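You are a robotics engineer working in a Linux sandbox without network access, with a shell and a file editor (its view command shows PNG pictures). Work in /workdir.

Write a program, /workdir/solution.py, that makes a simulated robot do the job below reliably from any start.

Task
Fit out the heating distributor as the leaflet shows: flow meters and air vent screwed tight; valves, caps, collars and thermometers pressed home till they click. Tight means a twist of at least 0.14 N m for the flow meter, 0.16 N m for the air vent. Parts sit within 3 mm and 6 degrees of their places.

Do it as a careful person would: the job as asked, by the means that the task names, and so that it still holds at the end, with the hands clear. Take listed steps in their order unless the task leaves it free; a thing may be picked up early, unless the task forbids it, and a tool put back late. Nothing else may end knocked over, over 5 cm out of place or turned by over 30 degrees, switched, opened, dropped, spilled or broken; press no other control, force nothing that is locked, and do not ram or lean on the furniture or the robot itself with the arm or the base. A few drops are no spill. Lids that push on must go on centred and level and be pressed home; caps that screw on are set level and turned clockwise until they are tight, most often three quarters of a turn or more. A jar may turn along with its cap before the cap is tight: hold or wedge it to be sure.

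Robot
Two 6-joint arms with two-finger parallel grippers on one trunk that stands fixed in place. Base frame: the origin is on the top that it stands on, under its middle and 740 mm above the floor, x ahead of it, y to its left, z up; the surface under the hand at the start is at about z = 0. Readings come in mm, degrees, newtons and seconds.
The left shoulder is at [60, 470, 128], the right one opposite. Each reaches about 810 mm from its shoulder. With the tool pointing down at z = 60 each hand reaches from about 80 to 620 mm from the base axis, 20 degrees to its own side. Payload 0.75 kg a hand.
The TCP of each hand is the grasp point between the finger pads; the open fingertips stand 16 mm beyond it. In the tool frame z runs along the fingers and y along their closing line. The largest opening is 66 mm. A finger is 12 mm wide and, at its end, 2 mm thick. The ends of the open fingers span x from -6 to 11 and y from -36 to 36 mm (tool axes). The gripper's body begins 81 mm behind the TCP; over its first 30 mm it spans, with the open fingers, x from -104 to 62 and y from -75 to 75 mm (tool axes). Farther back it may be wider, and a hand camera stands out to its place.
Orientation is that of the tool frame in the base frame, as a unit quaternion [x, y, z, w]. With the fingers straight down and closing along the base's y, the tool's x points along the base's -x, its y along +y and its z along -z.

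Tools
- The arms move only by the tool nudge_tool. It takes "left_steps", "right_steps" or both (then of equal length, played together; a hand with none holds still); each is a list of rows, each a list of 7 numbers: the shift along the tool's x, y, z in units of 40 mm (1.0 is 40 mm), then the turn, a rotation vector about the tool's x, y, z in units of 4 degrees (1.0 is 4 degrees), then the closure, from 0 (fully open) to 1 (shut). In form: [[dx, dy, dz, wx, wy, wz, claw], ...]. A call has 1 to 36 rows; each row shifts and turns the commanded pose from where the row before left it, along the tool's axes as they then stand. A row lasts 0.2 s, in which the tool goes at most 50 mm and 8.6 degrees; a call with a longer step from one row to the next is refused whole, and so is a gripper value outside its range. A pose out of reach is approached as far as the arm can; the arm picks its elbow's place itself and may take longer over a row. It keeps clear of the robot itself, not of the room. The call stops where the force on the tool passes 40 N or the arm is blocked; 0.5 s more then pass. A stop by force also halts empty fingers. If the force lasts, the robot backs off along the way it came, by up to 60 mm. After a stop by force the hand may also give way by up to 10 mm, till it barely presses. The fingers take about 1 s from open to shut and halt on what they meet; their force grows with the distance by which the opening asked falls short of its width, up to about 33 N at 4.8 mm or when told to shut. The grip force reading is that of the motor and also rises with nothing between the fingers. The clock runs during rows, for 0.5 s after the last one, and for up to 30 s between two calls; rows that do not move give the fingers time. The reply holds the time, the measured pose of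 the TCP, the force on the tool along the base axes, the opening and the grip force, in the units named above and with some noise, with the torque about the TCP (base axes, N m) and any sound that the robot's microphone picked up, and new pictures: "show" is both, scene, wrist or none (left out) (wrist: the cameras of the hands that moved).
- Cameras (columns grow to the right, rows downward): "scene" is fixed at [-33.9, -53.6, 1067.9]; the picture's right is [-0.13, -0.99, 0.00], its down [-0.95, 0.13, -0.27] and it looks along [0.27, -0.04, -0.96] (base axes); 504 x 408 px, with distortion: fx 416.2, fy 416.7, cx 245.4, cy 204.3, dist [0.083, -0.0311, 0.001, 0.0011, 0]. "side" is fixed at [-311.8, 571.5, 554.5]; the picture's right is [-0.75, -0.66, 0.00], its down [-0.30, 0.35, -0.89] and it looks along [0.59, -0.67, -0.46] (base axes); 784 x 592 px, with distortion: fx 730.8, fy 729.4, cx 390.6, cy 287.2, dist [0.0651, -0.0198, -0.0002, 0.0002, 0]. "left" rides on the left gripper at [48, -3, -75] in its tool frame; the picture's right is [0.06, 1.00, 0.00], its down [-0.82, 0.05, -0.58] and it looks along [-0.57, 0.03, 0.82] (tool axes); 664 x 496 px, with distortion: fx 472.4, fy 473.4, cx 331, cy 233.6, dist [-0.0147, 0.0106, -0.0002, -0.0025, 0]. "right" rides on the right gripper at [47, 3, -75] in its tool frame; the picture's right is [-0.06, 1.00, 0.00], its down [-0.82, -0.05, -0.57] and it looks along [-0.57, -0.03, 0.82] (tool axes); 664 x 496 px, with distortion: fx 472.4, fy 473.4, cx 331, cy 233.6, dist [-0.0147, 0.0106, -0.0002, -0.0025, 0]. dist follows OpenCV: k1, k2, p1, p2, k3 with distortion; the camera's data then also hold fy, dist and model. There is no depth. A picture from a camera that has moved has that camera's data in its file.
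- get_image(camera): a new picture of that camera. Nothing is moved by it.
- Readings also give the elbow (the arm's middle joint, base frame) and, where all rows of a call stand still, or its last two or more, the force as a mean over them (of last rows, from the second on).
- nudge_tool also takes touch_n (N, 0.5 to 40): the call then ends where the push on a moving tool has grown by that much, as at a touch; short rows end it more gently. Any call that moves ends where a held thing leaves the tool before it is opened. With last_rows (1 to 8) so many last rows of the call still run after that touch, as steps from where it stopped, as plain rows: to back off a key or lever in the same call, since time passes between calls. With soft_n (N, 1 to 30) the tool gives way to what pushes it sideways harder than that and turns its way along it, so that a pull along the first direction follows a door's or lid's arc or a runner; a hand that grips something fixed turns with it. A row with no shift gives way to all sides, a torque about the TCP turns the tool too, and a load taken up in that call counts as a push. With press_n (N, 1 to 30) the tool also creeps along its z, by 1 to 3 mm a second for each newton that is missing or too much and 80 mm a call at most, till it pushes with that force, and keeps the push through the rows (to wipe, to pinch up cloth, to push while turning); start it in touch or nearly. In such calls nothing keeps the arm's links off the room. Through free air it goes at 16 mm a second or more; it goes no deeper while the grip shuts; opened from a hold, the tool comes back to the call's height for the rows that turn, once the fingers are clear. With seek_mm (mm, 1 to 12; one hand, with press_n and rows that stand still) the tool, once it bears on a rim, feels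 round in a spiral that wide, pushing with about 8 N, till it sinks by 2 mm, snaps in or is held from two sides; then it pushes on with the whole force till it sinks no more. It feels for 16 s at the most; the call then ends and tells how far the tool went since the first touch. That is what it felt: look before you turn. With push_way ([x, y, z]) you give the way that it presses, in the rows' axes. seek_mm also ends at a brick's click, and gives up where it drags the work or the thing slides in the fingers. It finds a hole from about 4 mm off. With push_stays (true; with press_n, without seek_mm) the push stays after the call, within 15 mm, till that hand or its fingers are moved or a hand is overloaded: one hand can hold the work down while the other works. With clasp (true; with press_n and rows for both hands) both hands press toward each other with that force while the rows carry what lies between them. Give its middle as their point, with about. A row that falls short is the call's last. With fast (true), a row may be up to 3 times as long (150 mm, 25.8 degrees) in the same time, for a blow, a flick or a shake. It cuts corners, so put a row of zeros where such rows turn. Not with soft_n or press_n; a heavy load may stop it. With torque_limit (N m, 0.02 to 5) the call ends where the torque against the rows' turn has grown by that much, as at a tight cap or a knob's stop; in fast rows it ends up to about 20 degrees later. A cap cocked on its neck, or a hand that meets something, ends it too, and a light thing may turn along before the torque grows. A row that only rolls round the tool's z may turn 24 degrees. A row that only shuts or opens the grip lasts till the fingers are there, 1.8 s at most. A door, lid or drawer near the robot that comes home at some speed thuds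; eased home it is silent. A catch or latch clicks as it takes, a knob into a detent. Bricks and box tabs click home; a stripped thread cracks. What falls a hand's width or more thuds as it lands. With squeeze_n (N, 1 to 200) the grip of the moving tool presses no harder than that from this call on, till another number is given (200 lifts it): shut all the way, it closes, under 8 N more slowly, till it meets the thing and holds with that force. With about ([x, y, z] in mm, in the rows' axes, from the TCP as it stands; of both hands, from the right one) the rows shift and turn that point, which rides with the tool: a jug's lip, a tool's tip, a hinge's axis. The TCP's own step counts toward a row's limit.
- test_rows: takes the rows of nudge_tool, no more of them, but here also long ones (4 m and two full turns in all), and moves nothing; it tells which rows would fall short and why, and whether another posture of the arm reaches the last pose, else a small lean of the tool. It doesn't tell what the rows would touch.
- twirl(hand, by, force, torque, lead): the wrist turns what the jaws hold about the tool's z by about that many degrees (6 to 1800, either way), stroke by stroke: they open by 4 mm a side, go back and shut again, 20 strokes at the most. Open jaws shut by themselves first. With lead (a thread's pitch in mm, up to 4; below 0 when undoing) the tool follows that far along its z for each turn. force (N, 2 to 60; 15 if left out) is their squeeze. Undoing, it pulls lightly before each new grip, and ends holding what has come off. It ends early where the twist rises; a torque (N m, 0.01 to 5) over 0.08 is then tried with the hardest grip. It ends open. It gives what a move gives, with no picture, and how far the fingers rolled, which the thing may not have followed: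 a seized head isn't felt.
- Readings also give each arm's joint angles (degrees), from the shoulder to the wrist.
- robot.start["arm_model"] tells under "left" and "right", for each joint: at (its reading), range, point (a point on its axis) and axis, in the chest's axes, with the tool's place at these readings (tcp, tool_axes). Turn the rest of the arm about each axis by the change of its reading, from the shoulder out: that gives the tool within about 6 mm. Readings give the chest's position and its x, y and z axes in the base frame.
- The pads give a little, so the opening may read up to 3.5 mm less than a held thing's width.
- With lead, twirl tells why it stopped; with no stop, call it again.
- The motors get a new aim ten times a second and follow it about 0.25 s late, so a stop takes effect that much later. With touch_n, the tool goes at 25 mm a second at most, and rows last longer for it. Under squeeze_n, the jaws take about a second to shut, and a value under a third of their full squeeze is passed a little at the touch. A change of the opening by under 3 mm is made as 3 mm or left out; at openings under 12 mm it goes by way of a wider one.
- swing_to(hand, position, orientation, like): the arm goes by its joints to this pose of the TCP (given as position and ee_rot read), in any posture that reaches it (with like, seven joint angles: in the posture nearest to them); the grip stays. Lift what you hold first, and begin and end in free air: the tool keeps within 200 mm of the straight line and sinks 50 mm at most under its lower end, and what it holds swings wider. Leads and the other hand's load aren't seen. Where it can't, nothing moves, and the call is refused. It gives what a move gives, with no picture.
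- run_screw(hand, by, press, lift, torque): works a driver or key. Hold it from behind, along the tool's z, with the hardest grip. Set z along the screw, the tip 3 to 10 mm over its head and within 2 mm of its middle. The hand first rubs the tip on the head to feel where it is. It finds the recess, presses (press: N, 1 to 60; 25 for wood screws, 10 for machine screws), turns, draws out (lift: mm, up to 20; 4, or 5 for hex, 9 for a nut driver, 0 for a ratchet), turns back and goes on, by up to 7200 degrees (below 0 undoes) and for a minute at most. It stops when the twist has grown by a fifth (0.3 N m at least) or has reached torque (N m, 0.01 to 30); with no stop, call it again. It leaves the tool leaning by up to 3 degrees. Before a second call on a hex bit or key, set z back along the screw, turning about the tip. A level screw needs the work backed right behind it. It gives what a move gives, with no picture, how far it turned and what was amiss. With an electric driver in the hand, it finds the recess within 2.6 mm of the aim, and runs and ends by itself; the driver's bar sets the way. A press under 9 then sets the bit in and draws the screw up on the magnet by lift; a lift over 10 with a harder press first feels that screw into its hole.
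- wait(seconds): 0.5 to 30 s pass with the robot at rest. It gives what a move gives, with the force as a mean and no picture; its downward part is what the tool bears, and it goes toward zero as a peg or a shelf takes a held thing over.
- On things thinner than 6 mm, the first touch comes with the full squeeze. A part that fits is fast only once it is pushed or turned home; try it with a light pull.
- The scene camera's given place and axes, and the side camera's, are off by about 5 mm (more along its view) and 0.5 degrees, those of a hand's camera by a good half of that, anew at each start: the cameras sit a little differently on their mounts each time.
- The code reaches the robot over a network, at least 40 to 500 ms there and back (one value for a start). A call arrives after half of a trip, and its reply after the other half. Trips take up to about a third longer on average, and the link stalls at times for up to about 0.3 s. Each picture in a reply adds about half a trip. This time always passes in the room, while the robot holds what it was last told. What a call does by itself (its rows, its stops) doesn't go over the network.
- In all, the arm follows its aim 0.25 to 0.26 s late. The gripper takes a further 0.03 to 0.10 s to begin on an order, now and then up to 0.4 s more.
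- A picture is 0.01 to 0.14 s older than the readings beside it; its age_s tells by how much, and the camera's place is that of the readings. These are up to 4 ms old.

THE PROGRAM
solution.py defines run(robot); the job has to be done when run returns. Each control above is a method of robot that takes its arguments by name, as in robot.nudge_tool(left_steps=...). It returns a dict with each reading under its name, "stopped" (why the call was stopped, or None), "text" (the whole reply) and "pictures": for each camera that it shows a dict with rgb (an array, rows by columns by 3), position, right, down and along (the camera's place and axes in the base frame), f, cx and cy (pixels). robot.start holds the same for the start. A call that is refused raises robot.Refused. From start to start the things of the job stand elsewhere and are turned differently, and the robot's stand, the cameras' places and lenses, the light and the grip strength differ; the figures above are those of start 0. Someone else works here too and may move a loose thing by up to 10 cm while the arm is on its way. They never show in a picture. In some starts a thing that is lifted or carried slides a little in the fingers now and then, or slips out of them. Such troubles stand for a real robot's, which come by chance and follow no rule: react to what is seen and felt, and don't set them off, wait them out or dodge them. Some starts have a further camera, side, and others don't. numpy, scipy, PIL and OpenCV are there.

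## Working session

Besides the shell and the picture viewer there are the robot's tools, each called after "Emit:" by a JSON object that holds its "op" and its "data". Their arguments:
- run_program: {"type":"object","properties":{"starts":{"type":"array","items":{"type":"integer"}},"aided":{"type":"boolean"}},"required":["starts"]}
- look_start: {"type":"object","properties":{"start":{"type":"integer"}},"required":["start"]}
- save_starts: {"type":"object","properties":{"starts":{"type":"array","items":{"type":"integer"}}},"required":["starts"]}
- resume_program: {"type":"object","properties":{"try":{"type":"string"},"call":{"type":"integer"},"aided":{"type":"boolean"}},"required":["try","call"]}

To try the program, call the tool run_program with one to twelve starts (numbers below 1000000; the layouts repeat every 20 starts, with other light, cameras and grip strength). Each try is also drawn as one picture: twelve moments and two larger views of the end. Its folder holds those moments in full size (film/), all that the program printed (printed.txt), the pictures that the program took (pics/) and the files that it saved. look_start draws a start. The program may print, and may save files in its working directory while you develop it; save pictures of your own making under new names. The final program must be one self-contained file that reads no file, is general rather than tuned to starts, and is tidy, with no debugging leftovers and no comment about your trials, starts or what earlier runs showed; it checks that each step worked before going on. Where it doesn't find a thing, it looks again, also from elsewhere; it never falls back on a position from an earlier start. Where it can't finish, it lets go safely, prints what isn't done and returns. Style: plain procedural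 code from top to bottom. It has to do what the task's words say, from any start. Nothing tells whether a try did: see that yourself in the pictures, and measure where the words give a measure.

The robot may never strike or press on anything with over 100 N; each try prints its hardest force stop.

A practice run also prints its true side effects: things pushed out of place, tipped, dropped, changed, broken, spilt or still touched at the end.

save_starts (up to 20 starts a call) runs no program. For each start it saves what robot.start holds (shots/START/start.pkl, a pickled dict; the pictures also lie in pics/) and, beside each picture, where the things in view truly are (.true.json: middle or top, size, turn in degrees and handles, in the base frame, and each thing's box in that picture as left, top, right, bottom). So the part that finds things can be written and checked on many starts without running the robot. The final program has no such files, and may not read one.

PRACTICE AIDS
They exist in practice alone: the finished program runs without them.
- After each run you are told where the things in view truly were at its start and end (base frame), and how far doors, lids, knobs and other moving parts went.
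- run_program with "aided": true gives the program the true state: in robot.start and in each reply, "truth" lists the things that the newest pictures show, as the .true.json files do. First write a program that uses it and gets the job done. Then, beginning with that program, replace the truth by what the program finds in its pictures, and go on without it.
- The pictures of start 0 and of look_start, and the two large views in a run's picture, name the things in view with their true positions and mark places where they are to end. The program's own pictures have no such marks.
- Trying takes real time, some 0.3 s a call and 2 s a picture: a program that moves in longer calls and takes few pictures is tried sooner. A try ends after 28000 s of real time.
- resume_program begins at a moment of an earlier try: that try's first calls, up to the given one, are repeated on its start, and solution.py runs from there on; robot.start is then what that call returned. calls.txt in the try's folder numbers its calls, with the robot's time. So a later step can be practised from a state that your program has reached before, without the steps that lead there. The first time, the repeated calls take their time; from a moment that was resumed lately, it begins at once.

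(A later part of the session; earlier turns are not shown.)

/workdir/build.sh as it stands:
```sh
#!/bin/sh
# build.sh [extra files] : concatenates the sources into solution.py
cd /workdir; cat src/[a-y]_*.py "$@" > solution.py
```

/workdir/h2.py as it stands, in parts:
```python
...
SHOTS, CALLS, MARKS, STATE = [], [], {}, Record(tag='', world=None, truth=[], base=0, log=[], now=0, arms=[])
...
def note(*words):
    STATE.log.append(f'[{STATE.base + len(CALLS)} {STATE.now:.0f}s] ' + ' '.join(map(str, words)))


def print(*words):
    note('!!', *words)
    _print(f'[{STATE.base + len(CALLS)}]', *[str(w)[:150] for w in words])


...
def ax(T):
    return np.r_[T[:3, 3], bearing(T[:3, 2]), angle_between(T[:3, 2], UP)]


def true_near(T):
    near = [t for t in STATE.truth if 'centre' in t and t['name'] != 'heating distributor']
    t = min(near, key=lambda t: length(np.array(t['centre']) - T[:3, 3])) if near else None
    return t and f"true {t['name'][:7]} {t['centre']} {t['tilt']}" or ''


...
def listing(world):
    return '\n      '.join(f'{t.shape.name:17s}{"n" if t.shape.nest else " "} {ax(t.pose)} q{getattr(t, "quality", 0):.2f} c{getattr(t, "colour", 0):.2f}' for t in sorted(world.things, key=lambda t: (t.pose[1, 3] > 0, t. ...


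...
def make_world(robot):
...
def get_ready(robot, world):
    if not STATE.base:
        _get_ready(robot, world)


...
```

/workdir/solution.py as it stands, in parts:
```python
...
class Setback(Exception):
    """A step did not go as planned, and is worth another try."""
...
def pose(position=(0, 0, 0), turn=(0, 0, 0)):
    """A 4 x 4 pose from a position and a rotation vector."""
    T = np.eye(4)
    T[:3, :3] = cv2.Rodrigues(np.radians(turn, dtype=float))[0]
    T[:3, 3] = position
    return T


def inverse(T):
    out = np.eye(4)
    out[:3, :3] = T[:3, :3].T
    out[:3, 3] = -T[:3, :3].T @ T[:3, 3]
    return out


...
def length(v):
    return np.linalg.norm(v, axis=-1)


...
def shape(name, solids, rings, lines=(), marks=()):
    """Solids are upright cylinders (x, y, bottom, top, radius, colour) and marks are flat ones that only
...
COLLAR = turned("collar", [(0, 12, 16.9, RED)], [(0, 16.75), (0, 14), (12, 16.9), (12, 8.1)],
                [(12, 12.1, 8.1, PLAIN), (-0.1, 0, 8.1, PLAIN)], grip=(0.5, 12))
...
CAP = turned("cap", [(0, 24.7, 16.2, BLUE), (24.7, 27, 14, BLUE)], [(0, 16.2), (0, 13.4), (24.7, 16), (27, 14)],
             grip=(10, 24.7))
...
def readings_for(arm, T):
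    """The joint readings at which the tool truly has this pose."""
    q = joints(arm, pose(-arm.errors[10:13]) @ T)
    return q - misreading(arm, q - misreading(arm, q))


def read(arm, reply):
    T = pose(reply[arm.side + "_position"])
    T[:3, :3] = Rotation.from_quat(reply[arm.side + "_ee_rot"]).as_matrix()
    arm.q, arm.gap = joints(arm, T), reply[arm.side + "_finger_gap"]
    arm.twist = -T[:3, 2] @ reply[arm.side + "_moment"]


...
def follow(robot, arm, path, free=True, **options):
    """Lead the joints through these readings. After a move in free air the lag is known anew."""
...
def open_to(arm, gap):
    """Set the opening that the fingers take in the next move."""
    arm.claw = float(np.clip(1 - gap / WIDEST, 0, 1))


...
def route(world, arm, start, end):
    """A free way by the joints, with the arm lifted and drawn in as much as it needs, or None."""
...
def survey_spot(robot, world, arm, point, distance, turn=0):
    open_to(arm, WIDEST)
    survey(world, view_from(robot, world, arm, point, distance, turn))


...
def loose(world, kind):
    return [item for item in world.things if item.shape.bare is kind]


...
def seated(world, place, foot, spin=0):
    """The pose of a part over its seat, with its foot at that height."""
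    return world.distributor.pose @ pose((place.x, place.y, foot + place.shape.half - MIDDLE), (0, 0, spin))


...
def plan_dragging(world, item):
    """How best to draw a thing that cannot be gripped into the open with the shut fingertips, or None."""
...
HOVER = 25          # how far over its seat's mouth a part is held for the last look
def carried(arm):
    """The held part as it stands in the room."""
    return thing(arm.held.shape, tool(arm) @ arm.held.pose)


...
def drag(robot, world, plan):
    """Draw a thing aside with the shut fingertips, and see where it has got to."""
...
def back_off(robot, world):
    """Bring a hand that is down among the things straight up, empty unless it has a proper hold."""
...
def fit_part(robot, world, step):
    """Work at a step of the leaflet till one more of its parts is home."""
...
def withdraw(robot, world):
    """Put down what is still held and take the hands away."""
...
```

```bash
cd /workdir; cat src/f_room.py src/h_survey.py
```

```text
# ---------------------------------------------------------------- keeping clear

# Boxes (low and high corner) that the hands stay out of: round the robot's trunk, behind the trays, and the bars.
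ROOM = np.array([[(-200, -70, 0), (70, 70, 900)], [(475, -900, 0), (900, 900, 420)]])
BARS = np.array([[(-60, -156, -90), (60, 156, BAR_TOP - MIDDLE)], [(-80, -100, -90), (80, 100, 6 - MIDDLE)]])
WALL_CORNER = np.array([(435, -900, 0), (900, -445, 900)])       # its y is reckoned from the middle of the bench
LIFTS = [(7, 0), (3, -10), (15, 0), (8, -25), (28, 8), (20, -35), (45, 25), (60, 45)]       # shoulder back, elbow bent
ARM_BASE = shape("arm base", [(0, 0, -128, 90, 115, PLAIN)], [])


def finger_points():
    heights = np.r_[17, 14, 10:-73:-6]
    x0, x1, y0, y1 = (np.interp(-heights, -FINGER[:, 0], column) for column in FINGER.T[1:])
    return np.vstack([np.c_[x0 + share * (x1 - x0), y, heights] for share in np.linspace(0, 1, 4) for y in (y0, y1)])


def palm_points():
    points = []
    for low, high in PALM:
        grid = np.array(list(product(*(np.linspace(a, b, int((b - a) / 13) + 2) for a, b in zip(low, high)))))
        points.append(grid[np.any((grid == low) | (grid == high), axis=1)])
    return np.vstack(points)


FINGER_POINTS, PALM_POINTS = finger_points(), palm_points()


def rim_points(item, levels=2):
    """Points round each solid of a thing, at so many heights."""
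    angles = np.linspace(0, 2 * np.pi, 10, endpoint=False)
    return apply(item.pose, [(x + radius * np.cos(a), y + radius * np.sin(a), z) for x, y, low, high, radius, _
                             in item.shape.solids for z in np.linspace(low, high, levels) for a in angles])


def outside_by(excess):
    return length(np.maximum(excess, 0)) + np.minimum(excess.max(-1), 0)


def box_distance(boxes, points):
    return outside_by(np.maximum(boxes[:, 0] - points[:, None], points[:, None] - boxes[:, 1])).min(1)


def thing_distance(item, points):
    local, solids = apply(inverse(item.pose), points)[:, None], item.shape.solids
    sideways = length(local[..., :2] - solids[:, :2]) - solids[:, 4]
    lengthways = np.maximum(solids[:, 2] - local[..., 2], local[..., 2] - solids[:, 3])
    return outside_by(np.stack([sideways, lengthways], -1)).min(1)


def floor_at(world, point):
    """The height of the tray or the bench under a point."""
    on_tray = any(np.all(np.abs(apply(inverse(tray), point)[:2]) < TRAY_SIZE) for tray in world.trays.values())
    return TRAY_FLOOR if on_tray else 0


def distance_to_room(world, points, spared=(), floor=TRAY_FLOOR):
    """How far each point is from the nearest obstacle; small things count only nearby."""
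    boxes = np.vstack([ROOM, [WALL_CORNER + (0, world.middle, 0)]])
    gaps = np.minimum(points[:, 2] - floor, box_distance(boxes, points))
    for arm in world.arms:
        gaps = np.minimum(gaps, thing_distance(thing(ARM_BASE, pose(arm.shoulder)), points))

    def count(near, distance):
        if near.any():
            gaps[near] = np.minimum(gaps[near], distance(points[near]))

    beside_bars = box_distance(BARS[:1], apply(inverse(world.distributor.pose), points))
    count(beside_bars < 120, lambda some: box_distance(BARS, apply(inverse(world.distributor.pose), some)))
    count(beside_bars < 95, lambda some: thing_distance(world.distributor, some))
    for tray in world.trays.values():
        count(points[:, 2] < 40, lambda some: box_distance(TRAY_RIMS, apply(inverse(tray), some)))
    for item in world.things:
        if not any(item is other for other in spared):
            count(length(points - item.pose[:3, 3]) < item.shape.half + 45, lambda some: thing_distance(item, some))
    return gaps


def clearance(world, hand, gap, held=None, spared=(), floor=TRAY_FLOOR):
    """The room to spare round the hand and what it holds. Points far from the fingertips need more of it."""
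    points = np.vstack([both_sides(FINGER_POINTS, gap), PALM_POINTS] + ([rim_points(held, 4)] if held else []))
    return (distance_to_room(world, apply(hand, points), spared, floor) - 0.04 * np.maximum(-points[:, 2], 0)).min()


def route(world, arm, start, end):
    """A free way by the joints, with the arm lifted and drawn in as much as it needs, or None."""
    def room(q):
        return clearance(world, tool(arm, q), max(arm.gap, WIDEST * (1 - arm.claw)), arm.held)

    def needed(q):
        return min(12, *(margin + 0.1 * length(tool(arm, q)[:3, 3] - point) for point, margin in ends))

    def is_open(first, last):
        return all(room(q) >= needed(q) for q in joint_line(arm, first, last, 14)[1:])

    def detours(q):
        lifts = [q + np.radians([0, -back, bend, 0, 0, 0]) for back, bend in LIFTS]
        return [q] + [lift for lift in lifts if within_limits(lift) and is_open(q, lift)]

    ends = [(tool(arm, q)[:3, 3], room(q) - 3) for q in (start, end)]
    if is_open(start, end):
        return joint_line(arm, start, end)
    offers = [[start, up, down, end] for up, down in product(detours(start), detours(end))]
    for corners in sorted(offers, key=lambda corners: length(np.diff(corners, axis=0)[:, :3]).sum()):
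        if is_open(*corners[1:3]):
            legs = [(first, last) for first, last in zip(corners, corners[1:]) if first is not last]
            return [q for first, last in legs for q in joint_line(arm, first, last)]
    return None


def park(robot, world, arm):
    """Take an arm out of the way, over its own side of the bench."""
    if not arm.parked:
        path = route(world, arm, arm.q, readings_for(arm, hand_pose(arm.shoulder + (230, 0, 110), 0)))
        if path is None:
            raise Setback("no free way back")
        unhindered(follow(robot, arm, path))
        arm.parked = True


def make_way(robot, world, arm):
    for other in world.arms:
        if other is not arm:
            park(robot, world, other)


def arrive(robot, world, arm, goal, onward):
    """Travel to a pose, ready to go on toward another, and take a picture there."""
    make_way(robot, world, arm)
    ending = run_up(arm, goal, onward)
    path = route(world, arm, arm.q, ending[0]) if within_limits(ending[0]) else None
    if path is None:
        raise Setback("no free way")
    return view_in(arm, unhindered(follow(robot, arm, path + ending[1:], show="wrist")))


def strain(arm, hand):
    """How awkward a pose is for the arm: near its full reach, far wound up, or with its wrist nearly straight
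    or bent so far that it trembles."""
    q = joints(arm, hand)
    if not within_limits(q):
        return np.inf
    _, _, bend, roll, pitch, twist = np.degrees(q)
    wrist = 3 * ramp(-pitch, -35, -14) ** 2 + ramp(pitch, 60, 90) + (roll / 150) ** 2 + (twist / 170) ** 4
    return 6 * ramp(-bend, -55, -15) ** 2 + wrist


def looking_at(point, distance, yaw, tilt):
    """The hand's pose from which a point shows just beyond the open fingertips."""
    return hand_pose(point, yaw, tilt) @ pose(-np.array((48, 0, -75)) - distance * np.array((-0.47, 0, 0.88)))


def view_from(robot, world, arm, point, distance, turn=0, tilt=0, margin=15):
    """Look at a point, as nearly as is safe with this tilt and this turn from the arm's own direction."""
    make_way(robot, world, arm)
    outward = bearing(point - arm.shoulder)
    offers = [(looking_at(point, distance + back, outward + turn + more_turn, tilt + more_tilt),
               (more_turn / 40) ** 2 + (more_tilt / 15) ** 2 + back / 20)
              for back, more_turn, more_tilt in product((0, 30, 70), range(-160, 181, 20), range(-30, 31, 10))]
    for cost, hand in sorted(((cost + strain(arm, hand), hand) for hand, cost in offers), key=lambda offer: offer[0]):
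        if np.isfinite(cost) and clearance(world, hand, WIDEST, arm.held) > margin:
            path = route(world, arm, arm.q, readings_for(arm, hand))
            if path is not None:
                return view_in(arm, unhindered(follow(robot, arm, path + path[-1:] * 2, show="wrist")))
    raise Setback("no place to look from")


# ---------------------------------------------------------------- finding the parts

SURROUNDINGS = shape("surroundings", [(0, 0, 5, 25, 55, PLAIN)], [])


def point_below(view, eye, pixel, height):
    ray = eye[:3, :3] @ np.linalg.solve(view.K, [*pixel, 1])
    return eye[:3, 3] + ray * (height - eye[2, 3]) / min(ray[2], -1e-6)


def paint(mask, view, eye, points, value, border=0):
    """Fill the outline of some points in a mask."""
    if ((points - eye[:3, 3]) @ eye[:3, 2]).min() > 5:
        hull = cv2.convexHull(project(view, eye, points).round().astype(np.int32))
        cv2.fillConvexPoly(mask, hull, value)
        cv2.polylines(mask, [hull], True, value, 2 * border + 1)


def rule_out(mask, view, eye, item):
    border = int(2.5 * view.K[0, 0] / length(item.pose[:3, 3] - eye[:3, 3])) + 1
    for rim in np.split(rim_points(item), len(item.shape.solids)):
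        paint(mask, view, eye, rim, 0, border)


def open_ground(world, view, eye):
    """A mask of the pixels that show the table or a tray."""
    mask = np.zeros(view.light.shape, np.uint8)
    for x, y in product(range(30, 500, 70), range(-630, 630, 70)):
        if x < 450 or abs(y + 35) < 210:
            paint(mask, view, eye, np.array(list(product((x, x + 70), (y, y + 70), (0,)))) + (0, world.middle, 0), 1)
    for side in (-1, 1):
        for y in np.arange(-156, 156, 39):
            corners = product((side * 20, side * 60), (y, y + 39), (-MIDDLE, 10))
            paint(mask, view, eye, apply(world.distributor.pose, list(corners)), 0, 2)
    rule_out(mask, view, eye, world.distributor)
    for finger in np.split(both_sides(FINGER_POINTS[FINGER_POINTS[:, 2] > -40], view.gap), 2):
        paint(mask, view, eye, apply(tool(view.arm, view.q), finger), 0, 4)
    return mask


def share_in_sight(view, eye, item, others):
    return in_sight(view, eye, rim_points(item), others).mean()


def neighbours(world, item):
    return [other for other in world.things if other is not item and length(other.pose[:3, 3] - item.pose[:3, 3]) < 90]


def resting_spread(item):
    """How far a resting thing may be from where it is thought to be."""
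    return spread_of((2.5, 2.5, 1.5), 0.7 if abs(item.pose[2, 2]) > 0.99 else (4, 4, 8))


def guesses_at(world, view, eye, pixel, colour):
    """Things that may be what a spot of colour shows, each with how unusual it would be."""
    guesses, floor = [], floor_at(world, point_below(view, eye, pixel, 15))
    for kind, tilt, height, colours, rarity in (rest for rest in RESTS if colour in rest[3]):
        tinted = kind.solids[kind.solids[:, 5] == colour]
        anchor = (0, 0, np.average(tinted[:, 2:4].mean(1), weights=(tinted[:, 3] - tinted[:, 2]) * tinted[:, 4]))
        tries = []
        for yaw in range(0, 360, 20) if tilt % 180 else (0,):
            at = leaning((0, 0, floor + height), yaw, tilt)
            at[:2, 3] = (point_below(view, eye, pixel, apply(at, anchor)[2]) - apply(at, anchor))[:2]
            tries.append(best_nudge(view, eye, thing(kind, at), [], NUDGES))
        tries.sort(key=lambda each: -each[0])
        other_way = [each for each in tries if each[1][:3, 2] @ tries[0][1][:3, 2] < 0.5]
        guesses += [(score - rarity, rarity, thing(kind, at)) for score, at in tries[:1] + other_way[:1]]
    guesses.sort(key=lambda guess: -guess[0])
    return [(rarity, item) for score, rarity, item in guesses[:5] if score > max(0.3, guesses[0][0] - 0.3)]


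def overlap(item, other):
    return length(item.pose[:3, 3] - other.pose[:3, 3]) < 45 and min(
        thing_distance(a, apply(b.pose, [(0, 0, z) for z in b.shape.solids[:, 2:4].mean(1)])).min()
        for a, b in ((item, other), (other, item))) < -1


def merit(world, view, item, rarity):
    """How well a thing, once fitted, explains its part of a picture; zero if it does not."""
    others = [other for other in neighbours(world, item) if not overlap(item, other)]
    refit(view, item, others, resting_spread(item), 3)
    item.share = share_in_sight(view, camera(view), item, others)
    worth = item.quality + 0.6 * item.colour - rarity - 0.2 * (1 - item.share)
    on_bench = item.pose[0, 3] < (480 if abs(item.pose[1, 3] - world.middle) < 230 else 442)
    too_pale = item.colour < 0.5 and bool(np.isin(item.shape.solids[:, 5], (RED, BLUE)).any())
    return worth * (worth > 0.62 and item.quality > 0.27 and item.share > 0.25 and on_bench and not too_pale)


def survey(world, view):
    """Bring the list of loose things up to date with what a picture shows. A thing that was known stays
    unless its colours are gone, or another explains them clearly better."""
    eye = camera(view)
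    ground = open_ground(world, view, eye)
    mask = ground.copy()
    for item in list(world.things):
        others, item.merit, middle = neighbours(world, item), np.inf, item.pose[:3, 3]
        in_the_open = sample(ground, project(view, eye, middle)) and length(middle - eye[:3, 3]) < 450
        if not in_the_open or share_in_sight(view, eye, item, others) < 0.7:
            rule_out(mask, view, eye, item)
        elif best_nudge(view, eye, item, others, NUDGES / 3)[0] < 0.25:
            forget(world, item)
        else:
            trial = thing(item.shape, item.pose)
            item.merit = merit(world, view, trial, 0.05 if item.shape.name == "nest" else -0.05)
            item.pose = trial.pose if item.merit else item.pose
    scale = view.K[0, 0] / max(eye[2, 3] - 20, 100)
    for colour in (RED, BLUE, BRASS, BLACK):
        spots = blurred(view.colours[colour] * mask, 3 * scale) * mask
        while spots.max() > 0.45:
            pixel = cv2.minMaxLoc(spots)[3]
            cv2.circle(spots, pixel, int(14 * scale), 0, -1)
            guesses = [(merit(world, view, item, rarity), item)
                       for rarity, item in guesses_at(world, view, eye, pixel, colour)]
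            best, item = max(guesses, key=lambda guess: guess[0], default=(0, None))
            if best and item.share < 0.55:
                rule_out(mask, view, eye, item)
            elif best:
                item.merit = best
                rivals = [other for other in world.things if overlap(item, other)]
                winner = max(rivals + [item], key=lambda each: getattr(each, "merit", 0))
                world.things = [other for other in world.things if not overlap(item, other)] + [winner]
                rule_out(mask, view, eye, winner)
            spots *= mask


def stranger_near(world, view, point):
    """Whether a picture shows the colours of a part close to a point, where no part is known to be."""
    eye, near = camera(view), np.zeros(view.light.shape, np.uint8)
    paint(near, view, eye, rim_points(thing(SURROUNDINGS, pose((*point[:2], 0)))), 1)
    mask = near * open_ground(world, view, eye)
    for item in world.things:
        rule_out(mask, view, eye, item)
    scale = view.K[0, 0] / length(point - eye[:3, 3])
    return max(blurred(view.colours[colour] * mask, 4 * scale).max() for colour in (RED, BLUE, BRASS)) > 0.7


def forget(world, item):
    """Take a thing off the list; its nest stays."""
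    world.things = [other for other in world.things if other is not item]
    if item.shape.nest:
        world.things.append(thing(item.shape.nest, pose((*item.pose[:2, 3], TRAY_FLOOR + item.shape.nest.half))))


def is_fixed(item):
    """Whether a thing is a nest or stands in one."""
    return item.shape.name == "nest" or item.shape.nest is not None


def place_trays(world):
    """Tell where the trays are from the nests that were found."""
    nests = [item.pose[:2, 3] for item in world.things if is_fixed(item)]
    for side, tray in world.trays.items():
        drawn = apply(tray, np.c_[TRAY_NESTS[side], np.zeros(len(TRAY_NESTS[side]))])

        def misses(changes):
            changes = np.insert(np.atleast_2d(changes), [2, 2, 2], 0, axis=1)
            gaps = length(displaced(drawn, tray[:3, 3], changes)[:, :, None, :2] - np.reshape(nests, (-1, 2)))
            return np.c_[gaps.min(2, initial=12), changes[:, [0, 1, 5]] / (25, 25, 5)]

        changes = np.array(list(product(range(-100, 101, 5), range(-100, 101, 5), range(-12, 13, 3))), float)
        x, y, yaw = least_squares(lambda change: misses(change)[0], changes[(misses(changes) ** 2).sum(1).argmin()]).x
        world.trays[side] = moved(tray, (x, y, 0, 0, 0, yaw))


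def survey_spot(robot, world, arm, point, distance, turn=0):
    open_to(arm, WIDEST)
    survey(world, view_from(robot, world, arm, point, distance, turn))


def survey_tray(robot, world, arm):
    for x, y in ((30, -60), (30, 60), (-60, 60), (-60, -60)):
        survey_spot(robot, world, arm, apply(world.trays[arm.side], (x, y * np.sign(arm.shoulder[1]), 10)), 290)
    place_trays(world)


def loose(world, kind):
    return [item for item in world.things if item.shape.bare is kind]


def search_for(robot, world, kind):
    """Look over the trays and the rest of the bench, again and from other sides, till one more such part shows."""
    arms = sorted(world.arms, key=lambda arm: arm.side != kind.tray)
    spots = [(arms[0], x, y) for x, y in ((330, 255), (330, 375), (200, 110), (400, 110))]
    spots += [(arms[1], x, y) for x, y in ((200, 110), (400, 110), (330, 300))]
    spots += [(arms[0], x, y) for x, y in ((190, 280), (320, 500))]
    for (distance, turn), (arm, x, y) in product(((300, 0), (220, 60), (220, -60)), spots):
        known = len(loose(world, kind))
        survey_spot(robot, world, arm, np.array([x, world.middle + y * np.sign(arm.shoulder[1]), 10]), distance, turn)
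        if len(loose(world, kind)) > known:
            return
    if not loose(world, kind):
        raise Failure(f"no {kind.name} is to be found")
```

```bash
cd /workdir; cat src/k_fasten.py; cat t35.py
```

```text
# ---------------------------------------------------------------- screwing and pressing

STROKE_PACE = 15        # degrees a row
THREAD = 1080           # degrees from a part's first thread to its last
TIGHT_MARGIN = 0.17     # N m beyond the twist that is asked for: the wrist's own friction shows in the reading
ROCKING = np.radians([0, 0, 0, 0.6, 0.5, 3])


def sight_seated(world, view, place):
    """Whether a picture shows a part standing in its seat; and the part, if it shows there or close by."""
    part = thing(place.shape, seated(world, place, place.foot))
    clear = refit(view, part, [thing(assembly(world, without=place), world.distributor.pose)], spread_of((1, 1, 2), 2))
    off = difference(seated(world, place, place.foot), part.pose)
    there = part.quality + 0.3 * part.colour > 0.45 and length(off[:2]) < 3 and length(off[3:5]) < 7 and off[2] > -5
    if there and off[2] > 2 and not place.twist:
        note_foot(world, place, place.foot + off[2])
    return there, part if clear else None


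def check_seat(robot, world, arm, place):
    """Make sure, from several sides if need be, that a part stands in its seat."""
    for turn in (0, 60, -60):
        there, part = sight_seated(world, view_seat(robot, world, arm, place, turn), place)
        if there:
            return
    note_foot(world, place, None)
    if part:
        world.things.append(part)
    raise Setback(f"the {place.shape.name} is not in its seat")


def come_down(robot, world, arm, place, hand, gap):
    """Look at a seated part from above, then lower the fingers to just over the pose that hand() gives.
    The shoulder does nearly all of it, so that no other joint has to turn round against its friction."""
    def arrive_above():
        return arrive(robot, world, arm, tool(arm, dipped(arm, readings_for(arm, hand()), -45)), hand())

    open_to(arm, WIDEST)
    view = arrive_above()
    if not (track_distributor(world, view, []) and sight_seated(world, view, place)[0]):
        check_seat(robot, world, arm, place)
        track_distributor(world, arrive_above(), [])
    q = readings_for(arm, hand())
    open_to(arm, gap)
    unhindered(follow(robot, arm, joint_line(arm, arm.q, dipped(arm, q, -25), 6)))
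    unhindered(follow(robot, arm, joint_line(arm, arm.q, dipped(arm, q, -6), 6)))


def tip_height(arm):
    return apply(tool(arm), TIP)[2]


def grip_height(place):
    """The height at which the fingertips hold a part's grip from its first turn to its last."""
    return place.home + place.shape.half + place.shape.grip[0] + 5.5


def keep_height(robot, arm, height):
    """Bring the fingertips near a height, from above."""
    if tip_height(arm) < height - 2.5:
        dip(robot, arm, tip_height(arm) - height - 4, 3)
    if tip_height(arm) > height + 1.5:
        dip(robot, arm, tip_height(arm) - height, 3)


def screwing_hand(world, arm, place, roll):
    """The upright hand round a part's grip, with its last joint at that angle."""
    q = readings_for(arm, hand_pose(over(world, place, grip_height(place) + TIP[2]), 0))
    return tool(arm, np.r_[q[:5], np.radians(roll)])


def free_rolls(world, arm, place, gap):
    """The longest sweep of the last joint in which the open fingers stay clear of the neighbours."""
    best, first = (0, 0), None
    for roll in range(-150, 151, 10):
        if clearance(world, raised(screwing_hand(world, arm, place, roll), -1), gap) > 1:
            first = roll if first is None else first
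            best = max(best, (first, roll), key=lambda sweep: sweep[1] - sweep[0])
        else:
            first = None
    return best


def roll_by(robot, arm, angle, pace, **options):
    rows = int(np.ceil(abs(angle) / pace))
    arm.aim = arm.aim + np.eye(6)[5] * np.radians(angle)
    return send(robot, arm, [(0, 0, 0, 0, 0, angle / rows)] * rows + [(0,) * 6], **options)


def is_tight(robot, arm, place):
    """Turn on slowly and tell whether the twist rises to what is needed."""
    for _ in range(7):
        unhindered(roll_by(robot, arm, 2.5, 1.3))
        if arm.twist > place.twist + TIGHT_MARGIN:
            return True
    return False


def stroke(robot, arm, place, last):
    """Grip a part and turn it till the last joint is near that angle. True if it came tight."""
    set_gap(robot, arm, 0, squeeze_n=200)
    if abs(arm.gap + 1.4 - place.shape.width) > 1.5:
        raise Setback(f"the fingers did not get the {place.shape.name}")
    before = np.degrees(arm.q[5])
    stopped = roll_by(robot, arm, last - 18 - before, STROKE_PACE, torque_limit=0.15)["stopped"]
    tight = bool(stopped) and is_tight(robot, arm, place)
    place.turned += np.degrees(arm.q[5]) - before
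    return tight


def screw(robot, world, place):
    """Turn a part clockwise, stroke by stroke, till it is tight."""
    gap = place.shape.width + 8
    arm = min(world.arms, key=lambda arm: length(over(world, place, 100) - arm.shoulder))
    first, last = free_rolls(world, arm, place, gap)
    if last - first < 50:
        raise Setback("no room to turn the part")
    come_down(robot, world, arm, place, lambda: screwing_hand(world, arm, place, first), gap)
    for _ in range(int(2 * THREAD / (last - first - 18))):
        keep_height(robot, arm, grip_height(place))
        tight = stroke(robot, arm, place, last)
        note_foot(world, place, np.interp(place.turned, (0, THREAD), (place.rest, place.home)))
        set_gap(robot, arm, gap)
        if tight:
            break
        unhindered(roll_by(robot, arm, first - np.degrees(arm.q[5]), 23))
    dip(robot, arm, -55, 9)
    if not tight or place.turned < 0.9 * THREAD:
        raise Setback(f"the {place.shape.name} did not screw home")
    place.done = True
    note_foot(world, place, place.home)


def fingertip(tilt):
    """The point between the fingertips that is lowest when the hand is tilted that way, in the tool frame."""
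    return TIP + (5.75 * np.sign(tilt), 0, 0)


def pressing_hand(world, place, foot, yaw, tilt):
    """The hand with its fingertips on the shoulder of a part whose foot is at that height."""
    return hand_pose(over(world, place, foot + place.shoulder), yaw, tilt) @ pose(-fingertip(tilt))


def push(robot, arm, q, tip, force):
    """Command the joints so far beyond the readings q that the tip, held up there, presses straight down.
    The wrist rocks a little meanwhile, which frees a part that is cocked in its bore."""
    links = np.array(frames(arm, q))
    torques = force * leverage(links, apply(links[-1], tip))
    arm.sense = np.sign(torques) * (0, 1, 1, 0, 0, 0)
    aim = q + lead(arm, q) + COMPLIANCE * torques
    shares = ((0.4, 0), (0.8, 1), (1, 1), (1, -1), (1, -1), (1, 0))
    return steer(robot, arm, [arm.aim + share * (aim - arm.aim) + rock * ROCKING for share, rock in shares])


def plan_pressing(world, place):
    """The arm, and the turn and tilt of its hand, for pressing a part. The hand leans only in the arm's own
    plane, where the wrist is stiff."""
    def room(arm, yaw, tilt):
        return clearance(world, pressing_hand(world, place, place.foot + 1, yaw, tilt), place.straddle) + 2.5

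    offers = []
    for arm in world.arms:
        outward = bearing(over(world, place, 0) - arm.shoulder)
        ways = [(outward + turn, 0) for turn in range(0, 360, 15)]
        ways += [way for lean in (10, 17) for way in ((outward, lean), (outward + 180, -lean))]
        offers += [(strain(arm, pressing_hand(world, place, place.foot, *way)) + (way[1] / 30) ** 2
                    + (0.3 + place.presses) * RANDOM.random(), arm, *way) for way in ways]
    best = cheapest(offers, room, 3)
    if best is None:
        raise Setback("no room to press the part")
    return best[1:]


def press(robot, world, place):
    """Push a part down with the fingertips, harder and harder, till it clicks."""
    def left_to_go():
        return apply(tool(arm), fingertip(tilt))[2] - place.home - place.shoulder

    arm, yaw, tilt = plan_pressing(world, place)
    come_down(robot, world, arm, place, lambda: pressing_hand(world, place, place.foot, yaw, tilt), place.straddle)
    q = dipped(arm, arm.q, left_to_go())
    for force in range(5, 40, 4):
        stopped = push(robot, arm, q, fingertip(tilt), force)["stopped"]
        if stopped or clicks(world) > place.clicks or left_to_go() < -5:
            break
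    missed = left_to_go() < -5
    relax(robot, arm)
    dip(robot, arm, -50, 9)
    place.presses += 1
    place.done = clicks(world) > place.clicks
    if place.done:
        note_foot(world, place, place.home)
    elif missed or place.presses % 4 == 0:
        check_seat(robot, world, arm, place)
        raise Setback(f"the {place.shape.name} did not click")
# planner stress: one part of a kind pushed against a rim / into a corner, in some rest
from t12 import *
def edge_case(w,rng,kind,tilt,height,corner):
    tray=w.trays[kind.tray]
    it=next(t for t in w.things if t.shape.bare is kind);forget(w,it)
    w.things=[t for t in w.things if t.shape.bare is not kind or forget(w,t)]
    w.things=[t for t in w.things if t.shape.bare is not kind]
    for k in range(300):
        at=leaning(apply(tray,(rng.uniform(-90,90),rng.uniform(-100,100),TRAY_FLOOR+height)),rng.uniform(0,360),tilt)
        it=thing(kind,at);L=apply(inverse(tray),rim_points(it,3));L=L[L[:,2]<16]
        sx,sy=rng.choice([-1,1],2);d=np.zeros(3);which=rng.integers(2)
        if corner or which: d[0]=sx*(116-rng.uniform(0,2)-(sx*L[:,0]).max())
        if corner or not which: d[1]=sy*(127-rng.uniform(0,2)-(sy*L[:,1]).max())
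        it.pose=pose(tray[:3,:3]@d)@at
        if min(thing_distance(o,rim_points(it,5)).min() for o in w.things)>1: break
    w.things.append(it);return it
if __name__=='__main__':
  cases=[(0,FLOW_METER,99,12),(1,AIR_VENT,90,15),(2,COLLAR,0,6),(2,COLLAR,180,6),(3,VALVE,81,12),(4,CAP,0,13.5),(4,CAP,90,16),(4,CAP,180,13.5),(5,RED_THERMOMETER,56,12),(6,BLUE_THERMOMETER,180,16.5)]
  for si,kind,tilt,height in [cases[int(a)] for a in sys.argv[2:]]:
   for corner in (0,1):
    res=[];t0=time.time()
    for i in range(int(sys.argv[1])):
        rng=np.random.default_rng(i+100*si+corner);w=true_world(i%20)
        for st in w.steps[:si]:
            for t in loose(w,st[0].shape): forget(w,t)
            for p in st: note_foot(w,p,p.home)
        it=edge_case(w,rng,kind,tilt,height,corner);out='';w.lay_downs=0
        for n in range(4):
            plan=make_plan(w,w.steps[si])
            if not plan: out+=f'STUCK{apply(inverse(w.trays[kind.tray]),it.pose[:3,3])[:2].round().astype(int)}';break
            out+=('L%d'%w.leeway if w.leeway else '');w.leeway=0
            if plan.place: out+='ok';break
            if not plan.grip: out+='D';it.pose=pose(36*plan.way)@it.pose;continue
            out+='r' if plan.item.shape.bare is kind else 'o'
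            in_hand=gripping(w,plan.item,plan.grip)[1];forget(w,plan.item);plan.arm.held=thing(plan.item.shape.bare,in_hand);at=plan_laying(w,plan.arm);k=plan.arm.held.shape;plan.arm.held=None
            if at is None: out+='NOWHERE';break
            it=thing(k,at);w.things.append(it);w.lay_downs+=1
        res.append(out)
    print(kind.name,tilt,'corner' if corner else 'rim',' '.join(res),f'{time.time()-t0:.0f}s',flush=True)
```

```bash
cd /workdir; cat t36.py | head -40; ls runs | tail -40; grep -h "Setback" runs/02[345]*/printed.txt | sed 's/^\[[0-9]*\] //' | cut -c1-90 | sort | uniq -c | sort -rn
```

```text
# where and when did held things leave the tool?
import pickle,sys,glob,numpy as np
for d in sorted(glob.glob('runs/0[12]*')):
    try: calls=pickle.load(open(d+'/calls.pkl','rb'))
    except Exception: continue
    for n,c in enumerate(calls):
        s=c['reply'].get('stopped') or ''
        if 'left the tool' in s:
            side='left' if 'left hand' in s else 'right'
            # the call that shut the fingers
            k=n
            while k>0 and not (calls[k]['args'].get('squeeze_n') and calls[k]['args'].get(side+'_steps',[[0]*7])[0][6]==1): k-=1
            r=c['reply'];r0=calls[k]['reply']
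            print(d[5:],n+1,c['tag'],side,s[:18],'at',r[side+'_position'],'grip at',r0[side+'_position'],'gap',r0[side+'_finger_gap'],'sq',calls[k]['args'].get('squeeze_n'),'dt %.1f'%(r['time_s']-r0['time_s']),r.get('heard'))
020_start18
020_start19
021_start14
022_start14
023_start20
023_start21
023_start22
023_start23
023_start24
023_start25
023_start26
023_start27
023_start28
023_start29
023_start30
023_start31
024_start26
024_start27
024_start28
024_start29
024_start32
024_start33
024_start34
024_start35
024_start36
024_start37
024_start38
024_start39
025_start40
025_start41
025_start42
025_start43
025_start44
025_start45
025_start46
025_start47
025_start48
025_start49
025_start50
025_start51
     18 Setback: the cap did not go into its seat
      9 Setback: no free way
      5 Setback: the fingers did not get the valve insert
      5 Setback: the fingers did not get the cap
      5 Setback: the collar is not where it was
      5 Setback: no way to take the red thermometer
      4 Setback: the cap is not where it was
      3 Setback: the fingers did not get the collar
      2 Setback: the blue thermometer is not where it was
      2 Setback: the arm was stopped: stopped in row 6 (left hand): the held thing left the tool; 
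      2 Setback: the arm was stopped: stopped in row 1 (left hand): the held thing left the tool; 
      2 Setback: no free way back
      1 Setback: the valve insert is not where it was
      1 Setback: the red thermometer is not where it was
      1 Setback: the flow meter is not where it was
      1 Setback: the fingers did not get the red thermometer
      1 Setback: the arm was stopped: stopped in row 6 (right hand): the held thing left the tool;
      1 Setback: the arm was stopped: stopped in row 5 (left hand): the force on the tool passed i
      1 Setback: the arm was stopped: stopped in row 4 (left hand): the held thing left the tool; 
      1 Setback: the arm was stopped: stopped in row 27 (right hand): the held thing left the tool
      1 Setback: the arm was stopped: stopped in row 13 (left hand): the held thing left the tool;
      1 Setback: no room for the fingers beside the red thermometer
```

```bash
cd /workdir; python t36.py | cut -c1-220; grep -c . runs/025_start40/trace.txt; ls runs/025_start40
```

```text
019_start13 49 valve insert left stopped in row 1 ( at [359.3, 427.6, 51.3] grip at [358.6, 427.9, 19.0] gap 21.9 sq 200 dt 2.5 None
019_start9 514 valve insert left stopped in row 7 ( at [379.1, 292.1, 131.6] grip at [328.9, 397.0, 41.0] gap 22.0 sq 200 dt 4.6 None
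020_start16 470 valve insert left stopped in row 6 ( at [353.3, 319.6, 93.9] grip at [332.8, 391.1, 41.8] gap 22.0 sq 200 dt 3.8 None
020_start18 385 valve insert left stopped in row 4 ( at [372.2, 258.1, 59.8] grip at [373.6, 259.6, 27.9] gap 22.1 sq 200 dt 2.2 None
020_start18 434 valve insert left stopped in row 5 ( at [293.5, 339.8, 70.8] grip at [283.8, 277.6, 25.0] gap 22.1 sq 200 dt 5.8 None
023_start20 88 flow meter right stopped in row 6 ( at [288.4, -303.3, 63.8] grip at [322.8, -241.7, 23.1] gap 14.3 sq 12 dt 14.4 None
023_start21 88 flow meter right stopped in row 27  at [300.1, -208.7, 105.7] grip at [311.3, -187.3, 27.2] gap 26.9 sq 200 dt 11.5 None
023_start21 385 valve insert left stopped in row 6 ( at [375.2, 304.6, 98.6] grip at [368.5, 305.0, 25.4] gap 22.1 sq 200 dt 5.6 None
023_start28 368 valve insert left stopped in row 6 ( at [350.4, 228.7, 81.5] grip at [352.8, 271.0, 26.6] gap 22.1 sq 200 dt 4.7 None
023_start30 445 valve insert left stopped in row 1 ( at [289.5, 327.3, 66.1] grip at [288.6, 326.8, 32.7] gap 22.0 sq 200 dt 3.4 None
024_start33 420 valve insert left stopped in row 1 ( at [318.5, 395.0, 55.2] grip at [315.9, 396.6, 23.9] gap 22.3 sq 200 dt 5.6 None
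025_start46 376 valve insert left stopped in row 4 ( at [320.9, 148.7, 50.5] grip at [319.9, 152.3, 19.0] gap 17.3 sq 12 dt 2.3 None
025_start46 391 valve insert left stopped in row 13  at [350.1, 108.9, 163.0] grip at [327.6, 333.8, 37.4] gap 21.8 sq 200 dt 6.1 thud
658
calls.pkl
calls.txt
film
film.png
log.pkl
marks.pkl
pics
printed.txt
solution.py
trace.txt
```

```bash
cd /workdir; cat > x9.py <<'EOF'


# ---- stress test: the harness lets parts fall on the way, the program has to get them back
TEST = Record(rng=None, armed=False)
_take = take


def take(robot, world, plan):
    _take(robot, world, plan)
    if plan.place and TEST.armed:
        TEST.armed = False
        arm = plan.arm
        goal = seated(world, plan.place, plan.place.mouth + HOVER, plan.spin) @ inverse(arm.held.pose)
        path = route(world, arm, arm.q, readings_for(arm, goal)) or [arm.q] * 3
        n = int(TEST.rng.uniform() ** 1.3 * (len(path) - 2))
        if n:
            follow(robot, arm, path[:n])
        note('TESTDROP', arm.held.shape.name, 'at', carried(arm).pose[:3, 3], f'{n}/{len(path)}')
        open_to(arm, 45)
        follow(robot, arm, path[n:n + 2] + path[n + 1:n + 2] * 2)
        raise Setback('test drop')


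def screw(robot, world, place):
    place.done = True


def truths(name):
    return [(t['centre'], t['tilt']) for t in STATE.truth if t['name'].startswith(name) and 'centre' in t]


def experiment(robot):
    world = make_world(robot)
    TEST.rng = np.random.default_rng(int(abs(robot.start['left_position'][0]) * 10))
    get_ready(robot, world)
    for step in (world.steps[0], world.steps[1], world.steps[3]):
        for _ in step:
            TEST.armed = True
            try:
                fit_part(robot, world, step)
            except Failure as failure:
                print('FAILED:', failure)
                back_off(robot, world)
                break
    for kind in (CAP, COLLAR):
        try:
            item = loose(world, kind)[0]
            survey_spot(robot, world, world.arms[kind is COLLAR], item.pose[:3, 3], 200)
            item = min(loose(world, kind), key=lambda t: length(t.pose[:3, 3] - item.pose[:3, 3]))
            plan = plan_dragging(world, item)
            note('DRAG', kind.name, ax(item.pose), true_near(item.pose), plan and (plan.arm.side, plan.way))
            if plan:
                drag(robot, world, plan)
                note('DRAGGED', ax(item.pose), true_near(item.pose), '\n      ' + listing(Record(things=loose(world, kind))))
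        except Setback as trouble:
            print('drag setback', trouble)
            back_off(robot, world)
    withdraw(robot, world)
    print('left', [p.shape.name for s in (0, 1, 3) for p in world.steps[s] if not p.done])
EOF
cp -r src bak/src_026; ./build.sh h2.py x9.py; python -c "import ast;ast.parse(open('solution.py').read())"
```

```text
(no output)
```

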